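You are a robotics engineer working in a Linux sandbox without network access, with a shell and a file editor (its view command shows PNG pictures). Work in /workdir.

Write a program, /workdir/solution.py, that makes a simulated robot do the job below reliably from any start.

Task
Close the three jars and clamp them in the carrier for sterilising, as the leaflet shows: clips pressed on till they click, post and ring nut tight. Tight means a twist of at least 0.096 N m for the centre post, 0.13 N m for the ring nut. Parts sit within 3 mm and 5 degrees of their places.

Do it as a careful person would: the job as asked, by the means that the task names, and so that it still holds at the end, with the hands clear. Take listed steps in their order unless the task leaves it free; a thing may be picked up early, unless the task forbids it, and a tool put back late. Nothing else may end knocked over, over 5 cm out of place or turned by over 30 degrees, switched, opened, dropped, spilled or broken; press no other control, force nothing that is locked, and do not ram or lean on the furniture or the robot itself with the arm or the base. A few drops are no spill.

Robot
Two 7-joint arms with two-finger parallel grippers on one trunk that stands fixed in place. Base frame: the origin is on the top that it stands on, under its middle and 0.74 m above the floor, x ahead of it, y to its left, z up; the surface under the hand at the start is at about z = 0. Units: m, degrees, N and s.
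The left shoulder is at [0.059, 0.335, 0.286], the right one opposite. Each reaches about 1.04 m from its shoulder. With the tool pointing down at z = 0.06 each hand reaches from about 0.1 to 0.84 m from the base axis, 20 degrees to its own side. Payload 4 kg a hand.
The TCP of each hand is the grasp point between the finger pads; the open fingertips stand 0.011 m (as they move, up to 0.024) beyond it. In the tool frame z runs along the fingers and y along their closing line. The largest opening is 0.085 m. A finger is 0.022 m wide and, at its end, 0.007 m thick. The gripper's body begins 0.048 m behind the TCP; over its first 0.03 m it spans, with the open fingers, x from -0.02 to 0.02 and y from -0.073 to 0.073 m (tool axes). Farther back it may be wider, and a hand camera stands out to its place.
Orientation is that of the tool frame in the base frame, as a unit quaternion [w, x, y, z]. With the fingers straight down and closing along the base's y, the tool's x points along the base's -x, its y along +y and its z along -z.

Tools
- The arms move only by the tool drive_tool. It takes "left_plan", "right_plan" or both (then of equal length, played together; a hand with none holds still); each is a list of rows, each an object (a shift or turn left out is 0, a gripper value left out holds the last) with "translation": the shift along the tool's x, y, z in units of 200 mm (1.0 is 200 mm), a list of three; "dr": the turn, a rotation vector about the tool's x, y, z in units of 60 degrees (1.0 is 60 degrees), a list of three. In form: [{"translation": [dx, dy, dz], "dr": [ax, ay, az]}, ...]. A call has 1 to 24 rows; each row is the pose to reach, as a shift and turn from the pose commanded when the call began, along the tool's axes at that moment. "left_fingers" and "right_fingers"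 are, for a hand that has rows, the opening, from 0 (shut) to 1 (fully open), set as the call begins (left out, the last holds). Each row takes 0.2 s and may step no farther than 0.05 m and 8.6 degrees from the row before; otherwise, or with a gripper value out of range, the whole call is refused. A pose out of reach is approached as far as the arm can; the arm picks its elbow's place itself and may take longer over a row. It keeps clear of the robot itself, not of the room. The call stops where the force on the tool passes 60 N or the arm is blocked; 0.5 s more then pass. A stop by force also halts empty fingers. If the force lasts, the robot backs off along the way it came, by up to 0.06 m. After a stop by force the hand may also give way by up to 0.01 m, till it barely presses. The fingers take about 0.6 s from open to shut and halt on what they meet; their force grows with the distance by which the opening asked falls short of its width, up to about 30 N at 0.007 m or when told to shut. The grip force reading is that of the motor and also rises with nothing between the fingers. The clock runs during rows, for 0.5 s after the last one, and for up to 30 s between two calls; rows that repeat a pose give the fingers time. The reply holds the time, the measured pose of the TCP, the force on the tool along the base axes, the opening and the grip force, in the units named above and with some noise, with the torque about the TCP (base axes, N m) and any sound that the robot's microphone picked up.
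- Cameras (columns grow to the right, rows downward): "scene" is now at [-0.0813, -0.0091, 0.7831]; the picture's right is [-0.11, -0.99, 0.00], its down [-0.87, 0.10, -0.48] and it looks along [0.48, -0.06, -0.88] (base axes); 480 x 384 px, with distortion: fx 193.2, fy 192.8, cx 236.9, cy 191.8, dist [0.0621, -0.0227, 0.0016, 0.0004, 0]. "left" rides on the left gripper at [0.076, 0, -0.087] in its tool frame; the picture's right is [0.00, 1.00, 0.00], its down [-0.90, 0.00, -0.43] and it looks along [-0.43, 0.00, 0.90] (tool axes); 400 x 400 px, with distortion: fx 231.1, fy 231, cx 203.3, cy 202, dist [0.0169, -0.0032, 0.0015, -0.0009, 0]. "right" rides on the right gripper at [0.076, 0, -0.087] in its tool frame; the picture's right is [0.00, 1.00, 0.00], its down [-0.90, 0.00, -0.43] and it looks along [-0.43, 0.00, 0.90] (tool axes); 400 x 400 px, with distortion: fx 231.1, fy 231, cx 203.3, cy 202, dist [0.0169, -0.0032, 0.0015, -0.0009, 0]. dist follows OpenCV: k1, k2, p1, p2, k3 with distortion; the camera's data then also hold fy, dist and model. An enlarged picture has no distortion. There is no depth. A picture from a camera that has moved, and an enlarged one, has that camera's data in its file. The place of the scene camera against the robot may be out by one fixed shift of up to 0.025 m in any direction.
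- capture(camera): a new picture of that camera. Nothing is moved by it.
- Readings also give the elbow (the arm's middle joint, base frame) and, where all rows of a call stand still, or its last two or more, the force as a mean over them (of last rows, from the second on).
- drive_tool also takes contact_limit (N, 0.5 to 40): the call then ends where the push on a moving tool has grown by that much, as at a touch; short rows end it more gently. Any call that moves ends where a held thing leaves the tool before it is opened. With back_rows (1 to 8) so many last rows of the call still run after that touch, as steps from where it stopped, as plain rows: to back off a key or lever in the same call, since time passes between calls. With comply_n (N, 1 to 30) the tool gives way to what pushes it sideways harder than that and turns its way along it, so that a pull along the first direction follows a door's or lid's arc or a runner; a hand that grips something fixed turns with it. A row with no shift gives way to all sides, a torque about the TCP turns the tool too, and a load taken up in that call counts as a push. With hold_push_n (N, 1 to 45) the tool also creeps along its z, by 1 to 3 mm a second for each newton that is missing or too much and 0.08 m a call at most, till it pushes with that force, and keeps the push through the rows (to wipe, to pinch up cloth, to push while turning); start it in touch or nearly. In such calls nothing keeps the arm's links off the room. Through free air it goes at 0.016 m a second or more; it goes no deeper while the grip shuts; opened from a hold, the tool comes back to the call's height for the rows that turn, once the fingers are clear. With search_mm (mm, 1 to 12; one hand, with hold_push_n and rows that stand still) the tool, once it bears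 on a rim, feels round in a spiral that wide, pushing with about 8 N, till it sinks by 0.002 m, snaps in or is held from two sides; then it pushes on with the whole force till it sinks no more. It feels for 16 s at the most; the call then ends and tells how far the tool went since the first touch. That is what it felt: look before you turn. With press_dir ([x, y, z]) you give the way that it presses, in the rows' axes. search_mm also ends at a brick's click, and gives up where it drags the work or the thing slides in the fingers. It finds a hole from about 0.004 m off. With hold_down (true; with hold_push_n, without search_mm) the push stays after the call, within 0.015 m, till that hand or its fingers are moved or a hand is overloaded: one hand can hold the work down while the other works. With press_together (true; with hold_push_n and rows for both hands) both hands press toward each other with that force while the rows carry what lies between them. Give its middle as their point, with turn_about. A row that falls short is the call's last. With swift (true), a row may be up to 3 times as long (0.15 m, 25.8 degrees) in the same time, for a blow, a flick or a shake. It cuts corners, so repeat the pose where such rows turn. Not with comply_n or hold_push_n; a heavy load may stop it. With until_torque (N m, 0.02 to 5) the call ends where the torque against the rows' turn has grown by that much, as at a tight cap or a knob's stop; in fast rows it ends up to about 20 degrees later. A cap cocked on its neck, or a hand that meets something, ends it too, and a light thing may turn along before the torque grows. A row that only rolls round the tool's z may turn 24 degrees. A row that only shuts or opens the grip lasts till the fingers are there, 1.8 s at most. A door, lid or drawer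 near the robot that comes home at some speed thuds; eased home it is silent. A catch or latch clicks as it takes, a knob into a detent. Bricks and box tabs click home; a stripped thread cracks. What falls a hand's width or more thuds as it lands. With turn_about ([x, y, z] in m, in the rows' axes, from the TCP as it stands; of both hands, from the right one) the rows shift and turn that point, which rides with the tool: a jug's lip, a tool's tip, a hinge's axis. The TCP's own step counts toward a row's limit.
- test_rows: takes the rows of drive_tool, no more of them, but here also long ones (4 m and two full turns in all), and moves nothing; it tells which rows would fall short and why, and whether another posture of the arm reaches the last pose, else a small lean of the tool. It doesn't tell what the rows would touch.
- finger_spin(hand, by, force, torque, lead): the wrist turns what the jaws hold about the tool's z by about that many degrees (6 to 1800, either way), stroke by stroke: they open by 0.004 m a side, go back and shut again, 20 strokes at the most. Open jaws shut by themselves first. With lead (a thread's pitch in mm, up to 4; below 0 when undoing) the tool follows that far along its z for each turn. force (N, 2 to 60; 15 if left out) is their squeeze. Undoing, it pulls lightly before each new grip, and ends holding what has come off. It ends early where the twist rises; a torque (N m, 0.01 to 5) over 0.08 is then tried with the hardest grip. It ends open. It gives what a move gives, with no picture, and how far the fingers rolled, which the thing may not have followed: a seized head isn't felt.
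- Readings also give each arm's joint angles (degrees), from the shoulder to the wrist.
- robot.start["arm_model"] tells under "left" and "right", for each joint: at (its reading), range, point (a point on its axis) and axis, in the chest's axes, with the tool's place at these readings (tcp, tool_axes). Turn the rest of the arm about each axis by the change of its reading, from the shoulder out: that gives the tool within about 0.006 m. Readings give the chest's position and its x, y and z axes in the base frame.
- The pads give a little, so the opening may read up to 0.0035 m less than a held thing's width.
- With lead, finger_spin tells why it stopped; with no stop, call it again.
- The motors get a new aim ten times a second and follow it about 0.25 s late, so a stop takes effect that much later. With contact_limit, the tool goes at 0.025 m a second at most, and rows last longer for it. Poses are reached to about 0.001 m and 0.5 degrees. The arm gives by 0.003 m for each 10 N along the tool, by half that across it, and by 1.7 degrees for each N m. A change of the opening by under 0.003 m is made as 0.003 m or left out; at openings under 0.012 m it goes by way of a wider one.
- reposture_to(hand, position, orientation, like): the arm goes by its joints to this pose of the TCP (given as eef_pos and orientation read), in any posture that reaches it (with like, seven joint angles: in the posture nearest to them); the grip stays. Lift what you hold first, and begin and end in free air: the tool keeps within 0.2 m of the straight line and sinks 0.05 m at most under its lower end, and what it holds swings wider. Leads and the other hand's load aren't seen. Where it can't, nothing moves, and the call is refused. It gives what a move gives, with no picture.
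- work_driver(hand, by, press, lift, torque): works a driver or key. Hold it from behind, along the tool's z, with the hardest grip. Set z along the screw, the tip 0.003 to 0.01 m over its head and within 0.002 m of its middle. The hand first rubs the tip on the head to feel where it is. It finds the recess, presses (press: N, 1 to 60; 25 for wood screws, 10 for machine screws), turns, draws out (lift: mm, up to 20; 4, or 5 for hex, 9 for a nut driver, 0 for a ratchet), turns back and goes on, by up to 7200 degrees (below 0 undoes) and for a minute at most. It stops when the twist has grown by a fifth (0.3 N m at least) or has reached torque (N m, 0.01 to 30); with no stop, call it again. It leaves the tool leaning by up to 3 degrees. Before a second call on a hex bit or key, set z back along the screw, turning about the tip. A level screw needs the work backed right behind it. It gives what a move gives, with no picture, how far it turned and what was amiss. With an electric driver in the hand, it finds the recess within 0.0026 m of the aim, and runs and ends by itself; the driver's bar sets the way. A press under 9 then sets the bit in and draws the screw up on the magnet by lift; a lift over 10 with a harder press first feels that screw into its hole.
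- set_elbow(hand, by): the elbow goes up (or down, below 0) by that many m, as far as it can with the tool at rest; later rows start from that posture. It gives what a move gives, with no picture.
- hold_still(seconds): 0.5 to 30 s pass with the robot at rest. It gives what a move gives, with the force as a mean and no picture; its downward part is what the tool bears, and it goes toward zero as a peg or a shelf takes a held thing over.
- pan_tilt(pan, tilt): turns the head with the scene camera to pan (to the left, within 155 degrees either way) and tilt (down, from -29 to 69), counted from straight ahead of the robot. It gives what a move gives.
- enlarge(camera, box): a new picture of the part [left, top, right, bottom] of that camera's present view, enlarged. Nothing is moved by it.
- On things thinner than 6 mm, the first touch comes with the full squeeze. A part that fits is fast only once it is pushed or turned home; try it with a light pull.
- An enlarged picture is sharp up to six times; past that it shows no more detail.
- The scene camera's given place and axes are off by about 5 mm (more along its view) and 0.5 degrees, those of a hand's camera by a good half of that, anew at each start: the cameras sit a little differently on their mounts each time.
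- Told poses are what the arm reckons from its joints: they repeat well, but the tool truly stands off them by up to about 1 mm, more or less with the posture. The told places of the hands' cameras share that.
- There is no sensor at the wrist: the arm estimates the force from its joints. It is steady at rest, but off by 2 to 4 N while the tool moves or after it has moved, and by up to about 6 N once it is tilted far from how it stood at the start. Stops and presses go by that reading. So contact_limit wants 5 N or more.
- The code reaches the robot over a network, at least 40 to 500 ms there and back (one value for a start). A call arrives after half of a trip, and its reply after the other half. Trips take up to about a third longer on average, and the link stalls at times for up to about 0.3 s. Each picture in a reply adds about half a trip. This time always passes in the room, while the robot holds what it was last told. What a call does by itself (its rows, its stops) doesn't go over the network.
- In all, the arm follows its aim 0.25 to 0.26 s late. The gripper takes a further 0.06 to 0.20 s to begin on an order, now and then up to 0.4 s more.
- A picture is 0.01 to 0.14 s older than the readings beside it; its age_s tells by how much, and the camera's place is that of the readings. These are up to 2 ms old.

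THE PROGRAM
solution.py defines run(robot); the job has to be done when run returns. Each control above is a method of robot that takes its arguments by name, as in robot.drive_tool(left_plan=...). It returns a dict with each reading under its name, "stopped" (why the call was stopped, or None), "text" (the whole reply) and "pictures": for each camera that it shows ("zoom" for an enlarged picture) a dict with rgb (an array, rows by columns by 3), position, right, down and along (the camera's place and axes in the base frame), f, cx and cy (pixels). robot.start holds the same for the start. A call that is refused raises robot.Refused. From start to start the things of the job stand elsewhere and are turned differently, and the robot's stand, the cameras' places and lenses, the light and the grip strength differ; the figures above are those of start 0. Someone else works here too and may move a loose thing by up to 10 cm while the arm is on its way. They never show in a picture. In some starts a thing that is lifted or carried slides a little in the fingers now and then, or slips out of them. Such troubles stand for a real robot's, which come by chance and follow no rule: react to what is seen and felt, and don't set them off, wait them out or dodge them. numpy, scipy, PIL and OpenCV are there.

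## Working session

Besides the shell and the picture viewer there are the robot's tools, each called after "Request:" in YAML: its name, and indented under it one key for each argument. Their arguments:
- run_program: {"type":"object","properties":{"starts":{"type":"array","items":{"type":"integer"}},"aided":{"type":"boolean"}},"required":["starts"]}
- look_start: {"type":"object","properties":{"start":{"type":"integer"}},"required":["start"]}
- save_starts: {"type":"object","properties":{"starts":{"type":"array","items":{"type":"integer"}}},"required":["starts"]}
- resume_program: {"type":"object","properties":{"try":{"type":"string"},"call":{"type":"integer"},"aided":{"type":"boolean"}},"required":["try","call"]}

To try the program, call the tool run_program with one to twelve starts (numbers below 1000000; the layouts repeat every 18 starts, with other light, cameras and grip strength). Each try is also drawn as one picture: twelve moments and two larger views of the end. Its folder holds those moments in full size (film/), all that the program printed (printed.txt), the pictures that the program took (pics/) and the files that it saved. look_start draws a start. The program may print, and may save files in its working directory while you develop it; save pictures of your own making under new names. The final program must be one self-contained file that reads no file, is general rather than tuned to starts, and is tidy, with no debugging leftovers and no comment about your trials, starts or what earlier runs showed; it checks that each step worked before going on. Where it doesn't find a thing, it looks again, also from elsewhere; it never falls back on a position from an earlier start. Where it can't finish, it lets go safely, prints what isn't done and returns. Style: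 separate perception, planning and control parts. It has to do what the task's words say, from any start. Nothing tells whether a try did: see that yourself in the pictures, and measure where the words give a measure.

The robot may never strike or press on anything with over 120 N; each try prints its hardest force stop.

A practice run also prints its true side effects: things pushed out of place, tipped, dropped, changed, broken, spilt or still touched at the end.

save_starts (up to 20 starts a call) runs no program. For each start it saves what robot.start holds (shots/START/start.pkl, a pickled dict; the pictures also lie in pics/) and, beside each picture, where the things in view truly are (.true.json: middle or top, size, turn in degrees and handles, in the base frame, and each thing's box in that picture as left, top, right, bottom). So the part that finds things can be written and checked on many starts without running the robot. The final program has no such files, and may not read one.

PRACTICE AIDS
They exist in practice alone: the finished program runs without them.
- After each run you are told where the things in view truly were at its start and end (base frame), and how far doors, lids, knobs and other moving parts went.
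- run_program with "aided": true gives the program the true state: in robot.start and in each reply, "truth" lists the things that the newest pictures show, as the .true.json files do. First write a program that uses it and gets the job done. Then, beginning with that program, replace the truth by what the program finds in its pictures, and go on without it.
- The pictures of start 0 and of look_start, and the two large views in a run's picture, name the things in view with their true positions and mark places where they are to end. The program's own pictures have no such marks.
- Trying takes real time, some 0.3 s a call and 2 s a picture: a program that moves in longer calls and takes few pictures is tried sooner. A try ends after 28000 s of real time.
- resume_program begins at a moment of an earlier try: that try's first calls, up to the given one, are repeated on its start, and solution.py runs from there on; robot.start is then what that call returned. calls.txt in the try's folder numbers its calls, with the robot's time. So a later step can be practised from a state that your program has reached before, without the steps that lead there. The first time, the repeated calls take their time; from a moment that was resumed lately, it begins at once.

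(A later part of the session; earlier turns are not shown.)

```bash
cd /workdir && cat src/32_fit.py src/34_search.py src/40_kin.py
```

```text
# ======================================================================================
# Perception: fitting a part's edges to pictures
# ======================================================================================

ARM_ERROR = 0.6 * MM


def outline(edges, pose, eye):
    """The points and tangents of a part's edges as an eye sees them."""
    points, tangents = carry(pose, edges[..., :3]), edges[..., 3:6] @ np.swapaxes(pose[..., :3, :3], -1, -2)
    bulge, aside = edges[..., 6:], np.cross(tangents, points - eye)
    sine = np.clip(bulge / np.maximum(norm(aside), MM)[..., None], -0.5, 0.5)
    return points + bulge * (np.sqrt(1 - sine ** 2) * unit(aside) + sine * np.cross(tangents, unit(aside))), tangents


def visible_edges(kind, pose, picture, blockers=()):
    eye = picture.pose[:3, 3]
    points, tangents = outline(kind.edges, pose, eye)
    keep = picture.inside(picture.project(points)) & (norm(np.cross(tangents, unit(points - eye))) > 0.25)
    for solids, place, reach in ((kind.opaque, pose, 2 * kind.radius), (picture.hand, picture.tool, 0.25),
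                                 (blockers, np.eye(4), 0.2)):
        local = inverse(place)
        keep[keep] = ~hidden(carry(local, points[keep]), carry(local, eye), solids, reach)
    return kind.edges[keep]


class Trace:
    """A part's visible edges in one picture, matched to the edges that the picture shows.

    offset is how far the camera seems to have stood from its place; axes has its z along the line of sight.
    """

    def __init__(self, kind, pose, picture, blockers=()):
        self.picture, self.edges = picture, visible_edges(kind, pose, picture, blockers)
        self.offset = np.zeros(3)
        self.sight = carry(inverse(picture.pose), carry(pose, kind.middle))
        self.axes = frame(self.sight, Y, self.sight)[:3, :3]

    def project(self, pose):
        """Sets the edges' places and normals in the picture, and its pixels per metre there."""
        self.camera = self.picture.pose @ shift(self.offset)
        self.points, tangents = outline(self.edges, pose, self.camera[:3, 3])
        self.pixels = self.picture.project(self.points, self.camera)
        along = unit(self.picture.project(self.points + MM * tangents, self.camera) - self.pixels)
        self.normals = np.c_[-along[:, 1], along[:, 0]]
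        self.seen = (self.points - self.camera[:3, 3]) @ self.camera[:3, :3]
        self.scale = self.picture.f / np.maximum(self.seen[:, 2], 0.02)

    def match(self, pose, reach):
        """For each edge point the distance to the likeliest edge in the picture, and its weight."""
        self.project(pose)
        spread = max(reach * np.median(self.scale), 0.9)
        steps = np.arange(-int(2 * spread) - 2, int(2 * spread) + 3)
        strength = self.picture.contrast(self.pixels[:, None] + steps[:, None] * self.normals[:, None], self.normals)
        before, here, after = strength[:, :-2], strength[:, 1:-1], strength[:, 2:]
        places = steps[1:-1] + np.clip((after - before) / np.maximum(4 * here - 2 * before - 2 * after, 1e-6), -0.5, 0.5)
        weights = ((here > before) & (here >= after)) * here ** 2 / (here ** 2 + CLEAR_EDGE ** 2)
        weights = weights * np.exp(-0.5 * (places / spread) ** 2)
        best = np.arange(len(weights)), (weights * here ** 0.25).argmax(1)
        return places[best] / self.scale, weights[best]

    def levers(self, centre):
        """How the edges move along their normals as the part moves, and as the camera does."""
        ray = self.seen[:, :2] / self.seen[:, 2:]
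        push = np.c_[self.normals, -(self.normals * ray).sum(1)]
        world = push @ self.camera[:3, :3].T
        return np.c_[world, np.cross(self.points - centre, world)], -np.c_[push, np.cross(self.seen, push)]


def leeway(shifts, turns, axes=np.eye(4)):
    """The weights that tie a fit to its first guess, from the expected errors (mm, degrees) along some axes."""
    spread = np.r_[np.broadcast_to(shifts, 3) * MM, np.radians(np.broadcast_to(turns, 3))]
    return np.kron(np.eye(2), axes[:3, :3].T) / spread[:, None]


FREE = leeway(10, 15)
STANDING = leeway((10, 10, 0.01), (0.01, 0.01, 15))
NUDGED = leeway((2, 2, 1.5), (0.01, 0.01, 2))


class Fit:
    """The pose of a part that agrees best with some pictures. score is the share of its edges that show."""

    REACHES = (3 * MM, 1.5 * MM, 0.8 * MM, 0.4 * MM)

    def __init__(self, kind, guess, pictures, ties=FREE, reaches=REACHES, blockers=(), calibrate=False):
        self.kind, self.guess, self.pose, self.ties = kind, guess, guess, ties
        self.calibrate, self.traces = calibrate, []
        offsets = {}
        for reach in reaches:
            self.traces = [Trace(kind, self.pose, picture, blockers) for picture in pictures]
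            self.traces = [trace for trace in self.traces if len(trace.edges) > 5]
            for trace in self.traces:
                trace.offset = offsets.setdefault(trace.picture, trace.offset)
            for _ in range(3):
                self.improve(reach)
        weights = np.concatenate([trace.match(self.pose, 0.4 * MM)[1] for trace in self.traces] + [np.zeros(1)])
        self.score, self.support = weights.mean(), len(weights)

    def improve(self, reach):
        """One least-squares step for the pose, a small offset of each picture and perhaps the camera's error."""
        centre, count = carry(self.pose, self.kind.middle), 12 + 3 * len(self.traces)
        gone = np.r_[centre - carry(self.guess, self.kind.middle),
                     Rotation.from_matrix(self.pose[:3, :3] @ self.guess[:3, :3].T).as_rotvec()]
        rows, wanted = [np.c_[self.ties, np.zeros((6, count - 6))]], [-self.ties @ gone]
        mounting = leeway((2, 2, 3), 0.3) if self.calibrate else leeway(1e-4, 1e-4)
        error = self.traces[0].picture.camera.error if self.calibrate and self.traces else np.eye(4)
        rows.append(np.c_[np.zeros((6, 6)), mounting, np.zeros((6, count - 12))])
        wanted.append(-mounting @ np.r_[error[:3, 3], np.radians(turn_vector(np.eye(4), error))])
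        for index, trace in enumerate(self.traces):
            misses, weights = trace.match(self.pose, reach)
            weights = np.sqrt(weights * min(1, 30 / len(weights))) / (0.8 * reach)
            part, camera = trace.levers(centre)
            own = np.eye(count)[12 + 3 * index:15 + 3 * index]
            spread = np.hypot(ARM_ERROR if len(self.traces) > 1 else 1e-5, self.kind.doubt * norm(trace.sight) * Z)
            stay = trace.axes.T / spread[:, None]
            rows += [(np.c_[part, camera, np.zeros((len(part), count - 12))] + camera[:, :3] @ own) * weights[:, None],
                     stay @ own]
            wanted += [misses * weights, -stay @ trace.offset]
        rows, wanted = np.concatenate(rows), np.concatenate(wanted)
        step = np.linalg.solve(rows.T @ rows, rows.T @ wanted)
        self.pose = shift(centre) @ twist(step[:6]) @ shift(-centre) @ self.pose
        for trace, change in zip(self.traces, step[12:].reshape(-1, 3)):
            trace.offset += change
        if self.calibrate and self.traces:
            self.traces[0].picture.camera.error = error @ twist(step[6:12])


# ======================================================================================
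# Perception: searching pictures for a part
# ======================================================================================

PATCH = 0.08


def ball_directions(count):
    height = ticks(-1, 1, 2 / count)
    angle = np.pi * (3 - np.sqrt(5)) * np.arange(count)
    return np.c_[np.sqrt(1 - height ** 2)[:, None] * np.c_[np.cos(angle), np.sin(angle)], height]


def thinned(items, count):
    return items[np.linspace(0, len(items) - 1, count).astype(int)]


def stretches(features, count):
    """Weights (count, n) that average over groups of like rows, the groups being grown from far-apart seeds."""
    seeds = [features[norm(features - features.mean(0)).argmax()]]
    while len(seeds) < count:
        seeds.append(features[norm(features[:, None] - np.array(seeds)).min(1).argmax()])
    for _ in range(4):
        weights = np.exp(-(norm(features - np.array(seeds)[:, None]) / 0.3) ** 2) + 1e-12
        weights /= weights.sum(0)
        weights /= weights.sum(1, keepdims=True)
        seeds = weights @ features
    return weights


class Template:
    """For each side from which a kind may be seen, a sample of the edges that show, sorted into stretches."""

    SIDES = ball_directions(150)
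    STRETCHES = 7

    def __init__(self, kind):
        eyes = kind.middle + 0.3 * self.SIDES[:, None]
        points, tangents = outline(kind.edges, np.eye(4), eyes)
        shows = norm(np.cross(tangents, unit(points - eyes))) > 0.6
        shows[shows] = ~hidden(points[shows], np.broadcast_to(eyes, points.shape)[shows], kind.opaque)
        self.kind, self.weights = kind, []
        self.samples = np.array([thinned(np.flatnonzero(row), 64) for row in shows])
        for side, seen, sample in zip(self.SIDES, points, self.samples):
            flat = frame(kind.middle, Z, side)[:3, :2]
            doubled = 2 * np.arctan2(*(tangents[sample] @ flat).T)
            features = np.c_[seen[sample] @ flat / kind.radius, 0.4 * np.cos(doubled), 0.4 * np.sin(doubled)]
            self.weights.append(stretches(features, self.STRETCHES))
        self.weights = np.array(self.weights)
        inner = grid(*(ticks(low, high, 2.5 * MM) for low, high in kind.extents))
        self.core = thinned(inner[nearest(kind.opaque or kind.solids, inner) < -0.7 * MM], 23) if kind.colour else None

    def project(self, poses, picture):
        """For each pose the edge points that show, the directions of their normals, and the stretches' weights."""
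        eye = picture.pose[:3, 3]
        sides = (np.einsum("nji,nj->ni", poses[:, :3, :3], eye - carry(poses, self.kind.middle)) @ self.SIDES.T).argmax(1)
        points, tangents = outline(self.kind.edges[self.samples[sides]], poses, eye)
        along = picture.project(points + MM * tangents) - picture.project(points)
        normals = np.round(np.arctan2(along[..., 0], -along[..., 1]) / np.pi * EDGE_DIRECTIONS)
        return points, normals.astype(np.int32) % EDGE_DIRECTIONS, self.weights[sides]


@functools.cache
def template(kind):
    return Template(kind)


def weighted_samples(picture, maps, points, layers, weights, shifts):
    """Sums (poses, sums, shifts) over what some layers of maps hold where shifted points show in a picture."""
    maps[:, [0, -1]] = maps[:, :, [0, -1]] = 0
    points, moves = np.float32(carry(inverse(picture.pose), points))[..., None], np.float32(shifts @ picture.pose[:3, :3]).T
    sums, (_, height, width) = [], maps.shape
    for batch in np.array_split(np.arange(len(points)), len(points) * len(shifts) // 2000 + 1):
        scale = np.float32(picture.f) / np.maximum(points[batch, :, 2] + moves[2], 0.01)
        column, row = (np.clip((points[batch, :, k] + moves[k]) * scale + np.float32(picture.centre[k] + 0.5),
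                               0, size - 1).astype(np.int32) for k, size in enumerate((width, height)))
        sums.append(np.float32(weights[batch]) @ maps.take((layers[batch, :, None] * height + row) * width + column))
    return np.concatenate(sums)


class Scan:
    """Rates many poses of a part at once, by its colour and by the edges within a tolerance of its outline."""

    def __init__(self, pictures, tolerance):
        self.edges, self.colours = {}, {}
        for picture in pictures:
            distance = (picture.pose[2, 3] - 0.02) / max(-picture.pose[2, 2], 0.5)
            self.edges[picture] = picture.edge_maps(max(1, round(tolerance * picture.f / distance)))

    def blank(self, part):
        """Disregards what the pictures show within the outline of a part."""
        for solid, (picture, maps) in itertools.product(part.placed(part.kind.solids), self.edges.items()):
            points = solid.surface(0.01)
            if (carry(inverse(picture.pose), points)[:, 2] > 0.02).all():
                covered = np.zeros(maps.shape[1:], np.uint8)
                cv2.fillConvexPoly(covered, cv2.convexHull(picture.project(points).astype(np.int32)), 1)
                maps[:, cv2.dilate(covered, np.ones((7, 7))) > 0] = 0

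    def edge_share(self, kind, poses, shifts, picture):
        """How much of the outline shows; a stretch that is missing altogether counts heavily."""
        shares = weighted_samples(picture, self.edges[picture], *template(kind).project(poses, picture), shifts)
        return np.exp(np.log(np.maximum(shares, 0) + 0.03).mean(1)) - 0.03

    def colour_share(self, kind, poses, shifts, picture):
        if (picture, kind.colour) not in self.colours:
            self.colours[picture, kind.colour] = picture.colour_map(*kind.colour)[None]
        points = carry(poses, template(kind).core)
        layers = np.zeros(points.shape[:2], np.int32)
        return weighted_samples(picture, self.colours[picture, kind.colour], points, layers,
                                layers[:, None] + 1 / layers.shape[1], shifts)[:, 0]

    def rate(self, kind, poses, shifts):
        """The rating of each pose, moved by each shift."""
        total, views = np.zeros((len(poses), len(shifts))), np.zeros(len(shifts))
        middles = carry(poses, kind.middle).mean(0) + shifts
        around = middles + 0.8 * kind.radius * np.array([X, Y, -X, -Y])[:, None]
        for picture in self.edges:
            weight = picture.inside(picture.project(around)).mean(0) ** 3
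            in_view = weight > 0.1
            if in_view.any():
                rating = self.edge_share(kind, poses, shifts[in_view], picture)
                if kind.colour:
                    rating += 0.3 * self.colour_share(kind, poses, shifts[in_view], picture)
                total[:, in_view] += weight[in_view] * rating
                views += weight * in_view
        return total / np.maximum(views, 0.4)


@functools.cache
def attitudes(kind, leans=(0,)):
    """Poses of a kind in all its rests and turns, with its middle above the origin and its foot at z = 0."""
    poses = []
    for rest in kind.rests:
        level = inverse(frame(np.zeros(3), np.cross(rest, X + 0.1 * Y), rest)) @ shift(-kind.middle)
        span = norm(np.cross(kind.hull - kind.middle, rest)).max()
        for yaw in ticks(0, kind.period if abs(rest[2]) == 1 else 360, np.degrees(7 * MM / span)):
            poses += [turn(heading(yaw + way), lean) @ turn(Z, yaw) @ level
                      for lean in leans for way in range(0, 360, 45 if lean else 360)]
    poses = np.array(poses)
    poses[:, 2, 3] -= carry(poses, kind.hull)[..., 2].min(1)
    return poses


def difference(kind, a, b):
    """How far two poses of a kind differ, as far as its shape lets one tell."""
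    return nearest(kind.solids, carry(inverse(a) @ b, kind.outline)).max()


def peaks(kind, scan, poses, shifts, count, apart):
    """The best rated of some poses and shifts, none of them like a better one."""
    ratings = scan.rate(kind, poses, shifts)
    found = []
    for index in np.argsort(-ratings.max(1))[:30 * count]:
        pose = shift(shifts[ratings[index].argmax()]) @ poses[index]
        if len(found) < count and all(difference(kind, pose, other) > apart for other in found):
            found.append(pose)
    return found


def polished(kind, scan, pose):
    """Climbs from a pose to a better rated one nearby; gives the rating and that pose."""
    for step in (2.5 * MM, 1.5 * MM, 1.0 * MM):
        middle, moves = carry(pose, kind.middle), grid(*[(-1, 0, 1)] * 3)
        poses = np.tile(np.eye(4), (len(moves), 1, 1))
        poses[:, :3, :3] = Rotation.from_rotvec(1.5 * step / kind.radius * moves).as_matrix()
        poses = shift(middle) @ poses @ shift(-middle) @ pose
        ratings = scan.rate(kind, poses, step * moves)
        best = np.unravel_index(ratings.argmax(), ratings.shape)
        pose = shift(step * moves[best[1]]) @ poses[best[0]]
    return ratings.max(), pose


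def guesses(kind, point, pictures, spread=0.014):
    """Likely poses of a kind that rests in any attitude near a point: (rating, pose), the best first."""
    across = ticks(-spread, spread, 3.5 * MM)
    rough = peaks(kind, Scan(pictures, 2.2 * MM), shift(point) @ attitudes(kind, (0, 13, 26)),
                  grid(across, across, (-5 * MM, 0, 5 * MM)), 12, 3 * MM)
    scan = Scan(pictures, 1.0 * MM)
    return sorted((polished(kind, scan, pose) for pose in rough), key=lambda guess: -guess[0])


def clarity(fit):
    """How well a fit shows the part itself, and not just edges of other things: about 1 where it is there."""
    scan, here = Scan([trace.picture for trace in fit.traces], 0.6 * MM), (fit.kind, fit.pose[None], np.zeros((1, 3)))
    if not scan.edges:
        return 0.0
    share = np.mean([scan.edge_share(*here, picture) for picture in scan.edges])
    colour = np.mean([scan.colour_share(*here, picture) for picture in scan.edges]) if fit.kind.colour else 1
    return np.sqrt(fit.score * max(share, 0)) * min(1, colour / 0.3) / {JAR: 0.27, LID: 0.4}.get(fit.kind, 0.5)


def best_fit(kind, point, pictures, blockers=()):
    """The best fit of a kind that rests in any attitude near a point."""
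    return max((Fit(kind, pose, pictures, reaches=Fit.REACHES[1:], blockers=blockers)
                for _, pose in guesses(kind, point, pictures)[:3]), key=lambda fit: fit.score)


def sightings(kind, scan, places, leans=(0,)):
    """Where in the square patches round some places a kind may lie: (rating, pose), the best first."""
    across = ticks(-PATCH / 2, PATCH / 2, 3.4 * MM)
    shifts, poses, found = grid(across, across, (0,)), attitudes(kind, leans), []
    for place in places:
        ratings = scan.rate(kind, shift(place) @ poses, shifts)
        best = ratings.max(0).reshape(len(across), -1)
        for index in np.flatnonzero((best == ndimage.maximum_filter(best, 7)) & (best > 0.1)):
            found.append((best.flat[index], shift(place + shifts[index]) @ poses[ratings[:, index].argmax()]))
    return sorted(found, key=lambda sighting: -sighting[0])


# ======================================================================================
# Planning: the arm
# ======================================================================================

def skew(v):
    return np.cross(np.eye(3), v)


def about(axis, angles):
    """Rotation matrices about one axis, for an array of angles in radians."""
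    k = skew(axis)
    return np.eye(3) + np.sin(angles)[..., None, None] * k + (1 - np.cos(angles))[..., None, None] * (k @ k)


class Kinematics:
    """One seven-joint arm. Postures are arrays (n, 7) of joint angles."""

    def __init__(self, model, chest):
        self.rest = np.array(model["at"])
        self.low, self.high = np.array(model["range"]).T
        self.points = carry(chest, model["point"])
        self.axes = unit(np.array(model["axis"]) @ chest[:3, :3].T)
        self.tool = chest @ frame(model["tcp"], *model["tool_axes"][1:])
        upright, points, axes = (part[0] for part in self.forward(np.zeros((1, 7))))
        self.upright = upright[:3, :3]
        self.signs = np.sign(axes.sum(1))
        self.shoulder = points[1]
        self.lengths = norm(np.diff([points[1], points[3], points[5], upright[:3, 3]], axis=0))

    def forward(self, postures):
        """The tool's poses, and a point on each joint's axis with that axis."""
        angles = np.radians(postures - self.rest)
        rot, origin = np.tile(np.eye(3), (len(angles), 1, 1)), np.zeros((len(angles), 3))
        points, axes = [], []
        for joint, (point, axis) in enumerate(zip(self.points, self.axes)):
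            points.append(rot @ point + origin)
            axes.append(rot @ axis)
            rot = rot @ about(axis, angles[:, joint])
            origin = points[-1] - rot @ point
        poses = np.tile(np.eye(4), (len(angles), 1, 1))
        poses[:, :3, :3], poses[:, :3, 3] = rot, origin
        return poses @ self.tool, np.stack(points, 1), np.stack(axes, 1)

    def nudge(self, postures, target):
        """The least joint motion towards a pose, and how far off the tool was before it."""
        tool, points, axes = self.forward(postures)
        spin = np.cross(tool[:, :3, :3], target[..., :3, :3], axis=-2).sum(-1) / 2
        error = np.c_[target[..., :3, 3] - tool[:, :3, 3], spin]
        levers = np.concatenate([np.cross(axes, tool[:, None, :3, 3] - points), axes], -1)
        weights = np.linalg.solve(np.swapaxes(levers, 1, 2) @ levers + 2e-5 * np.eye(6), error[..., None])
        return postures + np.degrees(levers @ weights)[..., 0], norm(error)

    def follow(self, postures, path):
        """How the arm, from each posture, takes a path of poses: (n, rows, 7), and whether it can."""
        trace, able = [], np.ones(len(postures), bool)
        for target in path:
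            before = postures
            for _ in range(3):
                postures, error = self.nudge(postures, target)
            able &= (error < 0.003) & (np.abs(postures - before).max(1) < 35)
            trace.append(postures)
        return np.stack(trace, 1), able

    def slack(self, postures):
        """The distance to the nearest joint stop."""
        return np.minimum(postures - self.low, self.high - postures).min(-1)

    def roll_room(self, posture, way):
        """How far the last joint can still turn the tool about its z, one way (1) or the other (-1)."""
        return self.high[6] - posture[6] if way * self.axes[6] @ self.tool[:3, 2] > 0 else posture[6] - self.low[6]

    def within_reach(self, poses):
        """Whether the elbow can bend and stretch far enough for each of a stack of poses."""
        upper, fore, hand = self.lengths
        span = norm(poses[:, :3, 3] - hand * poses[:, :3, 2] - self.shoulder)
        bend = np.degrees(np.arccos(np.clip((span ** 2 - upper ** 2 - fore ** 2) / (2 * upper * fore), -1, 1)))
        return (bend > self.low[3] + 15) & (bend < self.high[3] - 7)

    def postures(self, target, swivel_step=12):
        """A spread of postures that reach a pose."""
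        upper, fore, hand = self.lengths
        reach = target[:3, 3] - hand * target[:3, 2] - self.shoulder
        span = norm(reach)
        if not abs(upper - fore) < span < upper + fore:
            return np.zeros((0, 7))
        along = (span ** 2 + upper ** 2 - fore ** 2) / (2 * span)
        across = frame(self.shoulder, Z, reach)[:3, :2]
        swivel = np.radians(np.arange(-90, 91, swivel_step))
        elbow = along * unit(reach) + np.sqrt(upper ** 2 - along ** 2) * np.c_[np.sin(swivel), np.cos(swivel)] @ across.T
        found = []
        for shoulder_side, wrist_side in itertools.product((1, -1), repeat=2):
            rot, angles = np.tile(np.eye(3), (len(elbow), 1, 1)), []
            for link, side in ((elbow, shoulder_side), (reach - elbow, 1), (target[:3, 2], wrist_side)):
                x, y, z = np.einsum("nji,nj->in", rot, np.broadcast_to(unit(link), elbow.shape))
                angles += [np.arctan2(side * y, side * x), side * np.arccos(np.clip(z, -1, 1))]
                rot = rot @ about(Z, angles[-2]) @ about(Y, angles[-1])
            rest = np.swapaxes(rot, 1, 2) @ target[:3, :3] @ self.upright.T
            angles.append(np.arctan2(rest[:, 1, 0], rest[:, 0, 0]))
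            found.append(np.degrees(angles).T * self.signs)
        found = np.concatenate(found)
        found = found[self.slack(found) > -3]
        for _ in range(4):
            found, error = self.nudge(found, target)
        return found[(error < 0.001) & (self.slack(found) > 0)]
```

```bash
cd /workdir && cat src/42_space.py src/44_views.py
```

```text
# ======================================================================================
# Planning: free space and routes
# ======================================================================================

FULL_OPENING = 0.085
SIDE_WALL = -0.388


def fingertip(opening):
    """How far the fingertips stand beyond the TCP; they swing forward as they close."""
    link = 57.15 * MM
    sine = opening / (2 * link) - 0.094
    return 11 * MM + link * (np.sqrt(1 - sine ** 2) - 0.759)


def hand_solids(opening):
    """The gripper with its camera and wrist, in the tool frame."""
    half, tip = opening / 2 / MM, fingertip(opening) / MM
    solids = [block(*extents) for extents in (
        ((-25, 25), (-40, 40), (-48, -75)), ((-39, 39), (-42, 42), (-72, -300)), ((-60, 0), (-20, 20), (-80, -140)),
        ((50, 102), (-26, 26), (-76, -135)), ((0, 88), (-47, 47), (-130, -200)))]
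    for side in (1, -1):
        solids += [block((-width, width), (side * inner, side * outer), zs) for width, inner, outer, zs in (
            (11, half, half + 7.5, (tip, tip - 38)), (8, half, half + 14, (tip - 4, tip - 34)),
            (15, half + 1, half + 34, (tip - 31, tip - 48)), (20, half + 2, max(half + 34, 60), (tip - 44, -60)),
            (20, 0, max(half + 34, 69), (-48, -105)))]
        knuckle, root = np.array([[0, side * (half + 7.5), tip - 44.5], [0, side * 13.2, -77.5]]) * MM
        solids.append(block((-19.5, 19.5), (-6, 6), (-5, 57), frame(knuckle, Y, root - knuckle)))
    return solids


def towel_solid(board):
    return Box((-0.305, 0), (-0.415, -0.45), (0.42, 0.75), board)


def booth_solids(board):
    """The furniture round the work board, whose frame lies on the table under the board's middle."""
    leaflet = board @ shift(0.155, 0, 0) @ turn(Y, 36)
    return [Box((-0.21, 0.45), (SIDE_WALL, -0.42), (0, 1.0), board),
            Box((-0.16, 0.45), (SIDE_WALL + 0.012, -0.42), (0.58, 1.0), board),  # room for the elbow's housing
            Box((-0.21, -0.16), (-0.372, -0.425), (0, 1.0), board),  # the wall's front post
            Box((-0.64, 0), (-0.405, -0.455), (0.705, 0.765), board),  # towel rail
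            Box((-0.64, -0.58), (-0.41, -0.45), (0.71, 1.5), board),  # its stay
            Box((0.35, 0.45), (-0.44, 0.65), (0, 1.0), board),  # back wall
            Box((0.29, 0.45), (0.53, 0.66), (0, 1.0), board),  # its left post
            Box((0.29, 0.45), (-0.36, -0.44), (0, 1.0), board),  # its right post
            Box((-0.30, 0.45), (-0.46, 0.65), (0.96, 1.1), board),  # roof
            Box((0, 0.2), (-0.39, 0.075), (0, 0.34), leaflet),
            Box((0.01, 0.26), (0.37, 0.62), (0, 0.08), board)]  # cloth


MAST = [Box((-0.15, 0.07), (-0.055, 0.055), (0, 0.06)), Box((-0.2, 0.04), (-0.04, 0.04), (0, 0.9)),
        Box((-0.28, -0.02), (-0.12, 0.12), (0.72, 1.0))]


class Load:
    """What a hand is like as it moves: its opening, and the part in it with its pose in the tool frame.

    origin is where the part was taken from; seen is the hold as the hand's camera makes it out, and with what clarity.
    """

    def __init__(self, opening, part=None, hold=None, origin=None):
        self.opening, self.part, self.hold, self.origin = opening, part, hold, origin
        self.seen, self.clarity = hold, 0.0
        self.solids = hand_solids(opening)
        self.corners = np.concatenate([solid.corners() for solid in self.solids])
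        self.cargo = carry(hold, part.kind.outline) if part else np.zeros((0, 3))

    def slid(self, seen):
        """The load after its part has slid to where it is now seen."""
        load = Load(self.opening, self.part, seen @ inverse(self.seen) @ self.hold, self.origin)
        load.seen, load.clarity = seen, self.clarity
        return load

    def lowest(self, tools):
        """The height of the lowest point of hand and cargo at each of a stack of tool poses."""
        return (tools[:, 2, :3] @ np.r_[self.corners, self.cargo].T).min(1) + tools[:, 2, 3]


@functools.cache
def empty_hand(opening):
    return Load(opening)


def softened(room):
    """The clearance from something that is better avoided, but need not be: it gets tight, but never blocked."""
    return np.where(room < 0.01, 0.005 + 0.005 * np.exp(np.minimum(room - 0.01, 0) / 0.02), room)


class Workspace:
    """Everything that an arm has to keep clear of."""

    LINK_BALLS = [(1, 3, share, 0.058) for share in (0.25, 0.45, 0.65, 0.85)] + [(1, 3, 1.0, 0.072)] \
        + [(3, 5, share, 0.052) for share in (0.25, 0.5, 0.75)] + [(3, 5, 1.0, 0.06), (5, 6, 0.5, 0.047), (5, 6, 1.0, 0.044)]
    HAND_BALLS = [(0, 0, -0.1, 0.055), (0, 0, -0.02, 0.055), (0, 0.04, -0.06, 0.04), (0, -0.04, -0.06, 0.04),
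                  (0.08, 0, -0.11, 0.055)]
    UPPER_ARM, SWAY = np.array([share for start, _, share, _ in LINK_BALLS if start == 1]), 0.012

    def __init__(self, arms, board):
        self.arms, self.parts = arms, []
        self.columns = [Cylinder(radius, heights, pose=shift(arm.kinematics.shoulder))
                        for arm in arms for radius, heights in ((49, (-300, -70)), (66, (-70, 55)))]
        self.furnish(board)

    def furnish(self, board):
        self.board, self.towel, self.booth = board, towel_solid(board), booth_solids(board)
        self.furniture = MAST + self.booth
        self.ground = [Box((-1.2, 1.2), (-1.4, 1.4), (-1, 0)), Box(*BOARD.extents, board)]

    def in_booth(self, points):
        """Whether points lie ahead of the trunk and on this side of the wall."""
        return (points[..., 0] > 0.09) & (carry(inverse(self.board), points)[..., 1] > SIDE_WALL)

    def aside(self, arm, points):
        """How far points lie from the middle of the board towards an arm's own side."""
        return arm.sign * carry(inverse(self.board), points)[..., 1]

    def arms_for(self, point, busy=None):
        """Both arms, the handier for a point first; near the middle that is the one at work."""
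        return sorted(self.arms, key=lambda arm: 0.24 * (arm is not busy if busy else arm.resting) - self.aside(arm, point))

    def settled(self, kind, pose):
        """A measured pose, made level and set on the ground where it is nearly so."""
        middle, axis = carry(pose, kind.middle), max(pose[:3, :3].T, key=lambda axis: abs(axis[2]))
        axis = axis * np.sign(axis[2])
        if 0.01 < angle_between(axis, Z) < 2 and (kind.period or abs(pose[2, 2]) > 0.9):
            pose = turned_about(pose, middle, np.cross(axis, Z), angle_between(axis, Z))
        height = nearest(self.ground, carry(pose, kind.surface)).min()
        if kind is SEAL and height > STICK_HEIGHT / 2:
            height -= STICK_HEIGHT
        return shift(0, 0, -height) @ pose if abs(height) < 3 * MM else pose

    def solids(self, without=()):
        return [solid for part in self.standing(without) for solid in part.placed(part.kind.solids)]

    def landing(self, kind, pose):
        """Where a part would land that fell straight down from a pose."""
        solids = self.ground + self.solids()
        while (room := nearest(solids, carry(pose, kind.outline)).min()) > 1 * MM:
            pose = shift(0, 0, -room) @ pose
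        return pose

    def furniture_room(self, points, radii=0.0):
        return np.minimum(nearest(self.furniture, points) - radii, softened(self.towel.distance(points) - radii))

    def balls(self, arm, postures):
        """The tool's poses, and spheres that cover the arm's links and then its hand."""
        tool, points, _ = arm.kinematics.forward(postures)
        links = [points[:, a] + share * (points[:, b] - points[:, a]) for a, b, share, _ in self.LINK_BALLS]
        hand = np.array(self.HAND_BALLS)
        centres = np.concatenate([np.stack(links, 1), carry(tool, hand[:, :3])], 1)
        return tool, centres, np.r_[[ball[3] for ball in self.LINK_BALLS], hand[:, 3]]

    def arm_room(self, arm, postures, sway=SWAY):
        """The clearance of the arm's links from the furniture and the parts, and of all of it from the robot.

        The arm picks its elbow's place itself, so in the booth that is allowed some sway.
        A resting arm sets out only after the other has gone to rest, so that is where it has to expect it.
        """
        _, centres, radii = self.balls(arm, postures)
        count, upper = len(self.LINK_BALLS), len(self.UPPER_ARM)
        solids = self.ground + [part.bounds() for part in self.standing()]
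        room = np.min([(nearest(solids, centres[:, :count]) - radii[:count]).min(1),
                       self.furniture_room(centres[:, :count], radii[:count]).min(1),
                       (nearest(self.booth, centres[:, :upper]) - radii[:upper] - sway * self.UPPER_ARM).min(1),
                       (nearest(self.columns, centres[:, 7:]) - radii[7:]).min(1)], axis=0)
        for other in self.arms:
            if other is not arm:
                posture = other.rest_posture if arm.resting else other.posture
                spacing = norm(centres[:, :, None] - self.balls(other, posture[None])[1][0])
                room = np.minimum(room, (spacing - radii - radii[:, None]).min((1, 2)) - 0.02)
        own = norm(centres[:, count:, None] - centres[:, None, :4]) - radii[:4] - radii[count:, None]
        return np.minimum(room, own.min((1, 2)))

    def clutter(self):
        """The height to which loose parts may reach. They can be anywhere, so the hands cross the table above it."""
        fitted = [part.kind for part in self.parts if part.fitted or part.held]
        return BOARD_TOP + max([kind.extents[2, 1] for kind in STOCK if fitted.count(kind) < STOCK[kind]], default=0)

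    def standing(self, without=()):
        return [part for part in self.parts if not (part.held or part.lost or part in without)]

    def loose(self, *kinds):
        return [part for part in self.standing() if part.kind in kinds and not part.fitted]

    def hand_room(self, tools, load, without=()):
        """The clearance of the hand alone at each of a stack of tool poses; the ground and what is fitted need less."""
        corners = carry(tools, load.corners)
        room = np.minimum(self.furniture_room(corners) - 2 * MM, nearest(self.ground, corners) + 2 * MM).min(1)
        for part in self.standing(without):
            kind, local = part.kind, inverse(tools) @ part.pose
            near = np.flatnonzero(nearest(load.solids, carry(local, kind.middle)) < kind.radius + 0.03)
            for points in (kind.outline, kind.surface):
                if len(near):
                    distance = nearest(load.solids, carry(local[near], points)).min(1)
                    room[near] = np.minimum(room[near], distance + 1.5 * MM * part.fitted)
                    near = near[(distance > 0) & (distance < 0.01 + 0.12 * kind.radius)]
        return np.minimum(room, 0.03)

    def cargo_room(self, tools, load):
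        if not load.part:
            return np.full(len(tools), np.inf)
        points = carry(tools, load.cargo)
        return np.minimum(nearest(self.ground + self.solids(), points), self.furniture_room(points)).min(1)

    def room(self, arm, postures, load, floor=-1.0, sway=SWAY):
        tools = arm.kinematics.forward(postures)[0]
        return np.min([self.arm_room(arm, postures, sway), self.hand_room(tools, load), self.cargo_room(tools, load),
                       softened(load.lowest(tools) - floor)], axis=0)


def keeps_clear(room, margin):
    """Whether a way keeps a margin. It may begin or end with less, if it gets no worse than there."""
    if room.min() >= margin:
        return True
    tight = np.flatnonzero(room < margin)
    lead = tight[tight == np.arange(len(tight))]
    tail = tight[tight == len(room) - len(tight) + np.arange(len(tight))]
    return (len(np.union1d(lead, tail)) == len(tight)
            and all(room[run].min() > min(room[end], room[-1]) - 2 * MM for run, end in ((lead, 0), (tail, -1)) if len(run)))


def easiest(stances, start):
    """The least cost of getting from a posture into one of some stances, and that stance."""
    postures, costs = stances
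    costs = costs + np.abs(postures - start).max(1)
    return (costs.min(), postures[costs.argmin()]) if len(costs) else (np.inf, None)


class Router:
    """Finds ways for one arm. A route is a list of ("rows", poses) and ("joints", posture)."""

    MARGIN = 0.012
    SWING_MARGIN = 0.018
    WEIGHTS = np.array([1, 1, 0.8, 0.8, 0.4, 0.4, 0.1])
    SLACK, JOINT_STEP, PATIENCE = 7, 9, 150
    LIFTS = np.array([0, 0.03, 0.06, 0.1, 0.14, 0.2])

    def __init__(self, arm, space):
        self.arm, self.space, self.kinematics = arm, space, arm.kinematics
        self.random, self.refused = np.random.default_rng(0), []

    def able_for(self, postures, legs):
        """The cost of starting the short straight legs of a job from each posture; infinite if it fails."""
        if not len(postures):
            return np.zeros(0)
        trace, able = self.kinematics.follow(postures, polyline([legs[0], *legs], step=0.03))
        room = self.space.arm_room(self.arm, trace.reshape(-1, 7)).reshape(trace.shape[:2]).min(1)
        slack = self.kinematics.slack(trace).min(1)
        cost = 3 * np.maximum(0, 25 - slack) + 3000 * np.maximum(0, 0.035 - room) + 100 * (postures[:, 5] < -10)
        return np.where(able & (slack > self.SLACK) & (room > 0.005), cost, np.inf)

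    def can_follow(self, legs):
        return np.isfinite(self.able_for(self.kinematics.postures(legs[0]), legs)).any()

    def stances(self, pose):
        """A few postures that reach a pose with some room to spare, and what each of them costs."""
        postures = self.kinematics.postures(pose, swivel_step=18)
        if not len(postures):
            return postures, np.zeros(0)
        slack, room = self.kinematics.slack(postures), self.space.arm_room(self.arm, postures)
        costs = 3 * np.maximum(0, 25 - slack) + 3000 * np.maximum(0, 0.035 - room) + 100 * (postures[:, 5] < -10)
        good = (slack > self.SLACK + 1) & (room > 0.006)
        return postures[good], costs[good]

    @staticmethod
    def raised(pose, height):
        return shift(0, 0, max(0, height - pose[2, 3])) @ pose

    def straight(self, start, path, load):
        """The posture in which a path of poses ends, or None if it is not free."""
        trace, able = self.kinematics.follow(start[None], path)
        trace = np.r_[start[None], trace[0]]
        slack = self.kinematics.slack(trace)
        if not able[0] or slack.min() < min(self.SLACK, slack[0] - 0.5):
            return None
        share = np.array([0, 1 / 3, 2 / 3])[:, None]
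        fine = np.r_[(trace[:-1, None] + share * np.diff(trace, axis=0)[:, None]).reshape(-1, 7), trace[-1:]]
        return trace[-1] if keeps_clear(self.space.room(self.arm, fine, load), self.MARGIN) else None

    def trace(self, path):
        """The postures of the arm on a path, from the present one on."""
        start = self.arm.posture[None]
        return np.r_[start, self.kinematics.follow(start, path)[0][0]]

    def paced(self, path):
        """A path with further rows wherever a joint could not keep up, for then the elbow would stray."""
        counts = np.ceil(np.abs(np.diff(self.trace(path), axis=0)).max(1) / self.JOINT_STEP)
        return np.concatenate([line(a, b, rows=count) for a, b, count in zip([self.arm.aim, *path], path, counts)])

    def sure_rows(self, path):
        """How many rows of a path the arm may take at once.

        Near things they are few where it is wayward: by a joint's stop, or with a straight shoulder or wrist.
        """
        trace = self.trace(path)
        room = self.space.arm_room(self.arm, trace)
        if room.min() < min(3 * MM, room[0] - 3 * MM):
            return 0
        wayward = np.abs(trace[:, [1, 5]]).min() < 18 or self.kinematics.slack(trace).min() < 18
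        return 5 if room.min() < 0.05 and wayward else 24

    def by_rows(self, legs, load):
        here, goal = self.arm.aim, legs[0]
        lowest = min(here[2, 3], goal[2, 3])
        if norm(here[:2, 3] - goal[:2, 3]) > 0.05:
            across = line(here, goal)
            lowest = max(lowest, self.space.clutter() + self.MARGIN + (across[:, 2, 3] - load.lowest(across)).max())
        options = []
        for extra, height in itertools.product((0, -1, 1), lowest + self.LIFTS):
            top, over = self.raised(here, height), self.raised(goal, height)
            rise = line(here, top) if height > here[2, 3] else []
            fall = line(over, goal) if height > goal[2, 3] else []
            options.append(np.array([*rise, *line(top, over, extra_turns=extra), *fall]))
        for path in sorted(options, key=lambda path: len(path) + 100 * path[:, 2, 3].max()):
            end = self.straight(self.arm.posture, path, load) if len(path) < 70 else None
            if end is not None and self.able_for(end[None], legs)[0] < 110:
                return [("rows", path)]
        return None

    def swing_room(self, a, b, load):
        """Postures on the way of a joint move, and the clearance in each."""
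        postures = np.linspace(a, b, int(np.abs(b - a).max() / 3) + 2)
        room = self.space.room(self.arm, postures, load, self.space.clutter(), sway=0)
        for posture in self.refused:
            room[np.abs(postures - posture).max(1) < 10] = 0
        return postures, room

    def swing_is_free(self, a, b, load):
        return keeps_clear(self.swing_room(a, b, load)[1], self.SWING_MARGIN)

    def swings(self, start, goals, load, patience):
        """Postures that lead from start to one of some goals by free joint moves (two random trees that meet)."""
        for goal in goals:
            if self.swing_is_free(start, goal, load):
                return [goal]
        trees = [[[start]], [[goal] for goal in goals]]
        for attempt, goal in zip(range(patience), itertools.cycle(goals)):
            aim = start + self.random.uniform() * (goal - start) + self.random.normal(0, min(30 + attempt, 80), 7)
            aim = np.clip(aim, self.kinematics.low + 10, self.kinematics.high - 10)
            ends = []
            for tree in trees[::1 if attempt % 2 else -1]:
                way = min(tree, key=lambda way: norm((way[-1] - aim) * self.WEIGHTS))
                reached = self.free_stretch(way[-1], aim, load)
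                if reached is None:
                    break
                tree.append(way + [reached])
                ends.append(aim := reached)
            if len(ends) == 2 and np.allclose(*ends):
                return self.shortened(trees[0][-1] + trees[1][-1][-2::-1], load)
        return None

    def free_stretch(self, a, b, load):
        """The farthest posture on the way from a to b that a free joint move reaches, if it is worth the move."""
        postures, room = self.swing_room(a, b, load)
        tight = np.flatnonzero(room < min(room[0] - 0.5 * MM, self.SWING_MARGIN))
        good = np.flatnonzero(room[:tight[0] if len(tight) else None] > self.SWING_MARGIN + 2 * MM)
        return postures[good[-1]] if len(good) and good[-1] > 2 else None

    def shortened(self, postures, load):
        for _ in range(8 * len(postures)):
            first, last = np.sort(self.random.uniform(0, len(postures) - 1, 2))
            i, j = int(first), int(last)
            a = postures[i] + (first - i) * (postures[i + 1] - postures[i])
            b = postures[j] + (last - j) * (postures[j + 1] - postures[j])
            if j - i > 1 and self.swing_room(a, b, load)[1].min() > self.SWING_MARGIN:
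                postures = postures[:i + 1] + [a, b] + postures[j + 1:]
        kept = [0]
        while kept[-1] < len(postures) - 1:
            kept.append(next((j for j in range(len(postures) - 1, kept[-1] + 1, -1)
                              if self.swing_is_free(postures[kept[-1]], postures[j], load)), kept[-1] + 1))
        return [postures[index] for index in kept[1:]]

    def by_joints(self, legs, load, patience=PATIENCE):
        start, route = self.arm.posture, []
        for height in (height for height in (0.25, 0.2, 0.15, 0.1) if height > self.arm.aim[2, 3] + 0.015):
            path = line(self.arm.aim, self.raised(self.arm.aim, height))
            end = self.straight(start, path, load)
            if end is not None and self.space.room(self.arm, end[None], load)[0] > self.SWING_MARGIN:
                start, route = end, [("rows", path)]
                break
        for lift in (0.25, 0.0):
            above = self.raised(legs[0], lift)
            descent = line(above, legs[0])
            postures = self.kinematics.postures(above)
            cost = self.able_for(postures, [above, *legs]) + np.abs(postures - start).max(1)
            goals = [postures[index] for index in np.argsort(cost)[:4]
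                     if np.isfinite(cost[index]) and self.straight(postures[index], descent, load) is not None]
            if swings := self.swings(start, goals, load, patience):
                return route + [("joints", posture) for posture in swings] + [("rows", descent)]
        return None

    def route(self, legs, load, patience):
        """A way to the first of some poses, arriving in a posture that can go on through the others."""
        return self.by_rows(legs, load) or self.by_joints(legs, load, patience)


# ======================================================================================
# Planning: views
# ======================================================================================

def slanted(azimuth, tilt):
    """The direction that leans from the vertical by tilt, towards azimuth."""
    return np.cos(np.radians(tilt)) * Z + np.sin(np.radians(tilt)) * heading(azimuth)


DIRECTIONS = np.array([Z] + [slanted(azimuth, tilt) for tilt, step in ((14, 45), (28, 30), (42, 30))
                             for azimuth in range(0, 360, step)])


def from_above(directions):
    return 5 * angle_between(directions, Z)


def apart_from(used):
    """A cost of viewing directions that prefers those far from the ones already used."""
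    def cost(directions):
        return 7 * np.maximum(0, 48 - angle_between(directions[:, None], np.array(used)).min(1))
    return cost if len(used) else from_above


def view_poses(arm, target, radius, height, direction_cost=from_above, yaws=range(0, 360, 30)):
    """Tool poses from which the camera, a height above a ball, sees it clear of the fingers, the best first."""
    half = np.degrees(np.arctan(radius / height))
    aims = [turn(X, -up) @ turn(Y, -aside) @ inverse(arm.camera.mount)
            for up in {min(25, 39 - half), max(half - 5, 0)} for aside in ((0, 17, -17) if half < 20 else (0,))]
    space = arm.router.space
    others = [solid for part in space.standing() if norm(part.middle() - target) > 0.03
              for solid in part.placed(part.kind.solids)]
    rim = target + 0.5 * radius * np.array([X, Y, -X, -Y, 0 * Z])
    blocked = [hidden(rim, target + height / direction[2] * direction, others, 0.2).mean() for direction in DIRECTIONS]
    poses, costs = [], []
    for direction, cost in zip(DIRECTIONS, direction_cost(DIRECTIONS) + 200 * np.array(blocked)):
        for yaw in yaws:
            poses += [frame(target + height / direction[2] * direction, heading(yaw), -direction) @ aim for aim in aims]
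            costs += [cost] * len(aims)
    poses = np.array(poses)
    costs = np.array(costs) + 1.5 * np.maximum(0, angle_between(poses[:, :3, 2], -Z) - 20)
    order = np.argsort(costs + 0.7 * turns_between(poses, arm.aim) + 100 * norm(poses[:, :3, 3] - arm.aim[:3, 3]))
    possible = (arm.kinematics.within_reach(poses) & space.in_booth(poses[:, :3, 3])
                & (arm.load.lowest(poses) > space.clutter() + 0.015))
    order = order[possible[order]]
    for batch in np.array_split(order, len(order) // 30 + 1):
        batch = batch[space.hand_room(poses[batch], arm.load) > 0.02] if len(batch) else batch
        efforts = np.array([easiest(arm.router.stances(pose), arm.posture)[0] for pose in poses[batch]])
        ranked = np.argsort(0.7 * efforts + costs[batch])[:3]
        yield from (poses[batch[index]] for index in ranked if np.isfinite(efforts[index]))
```

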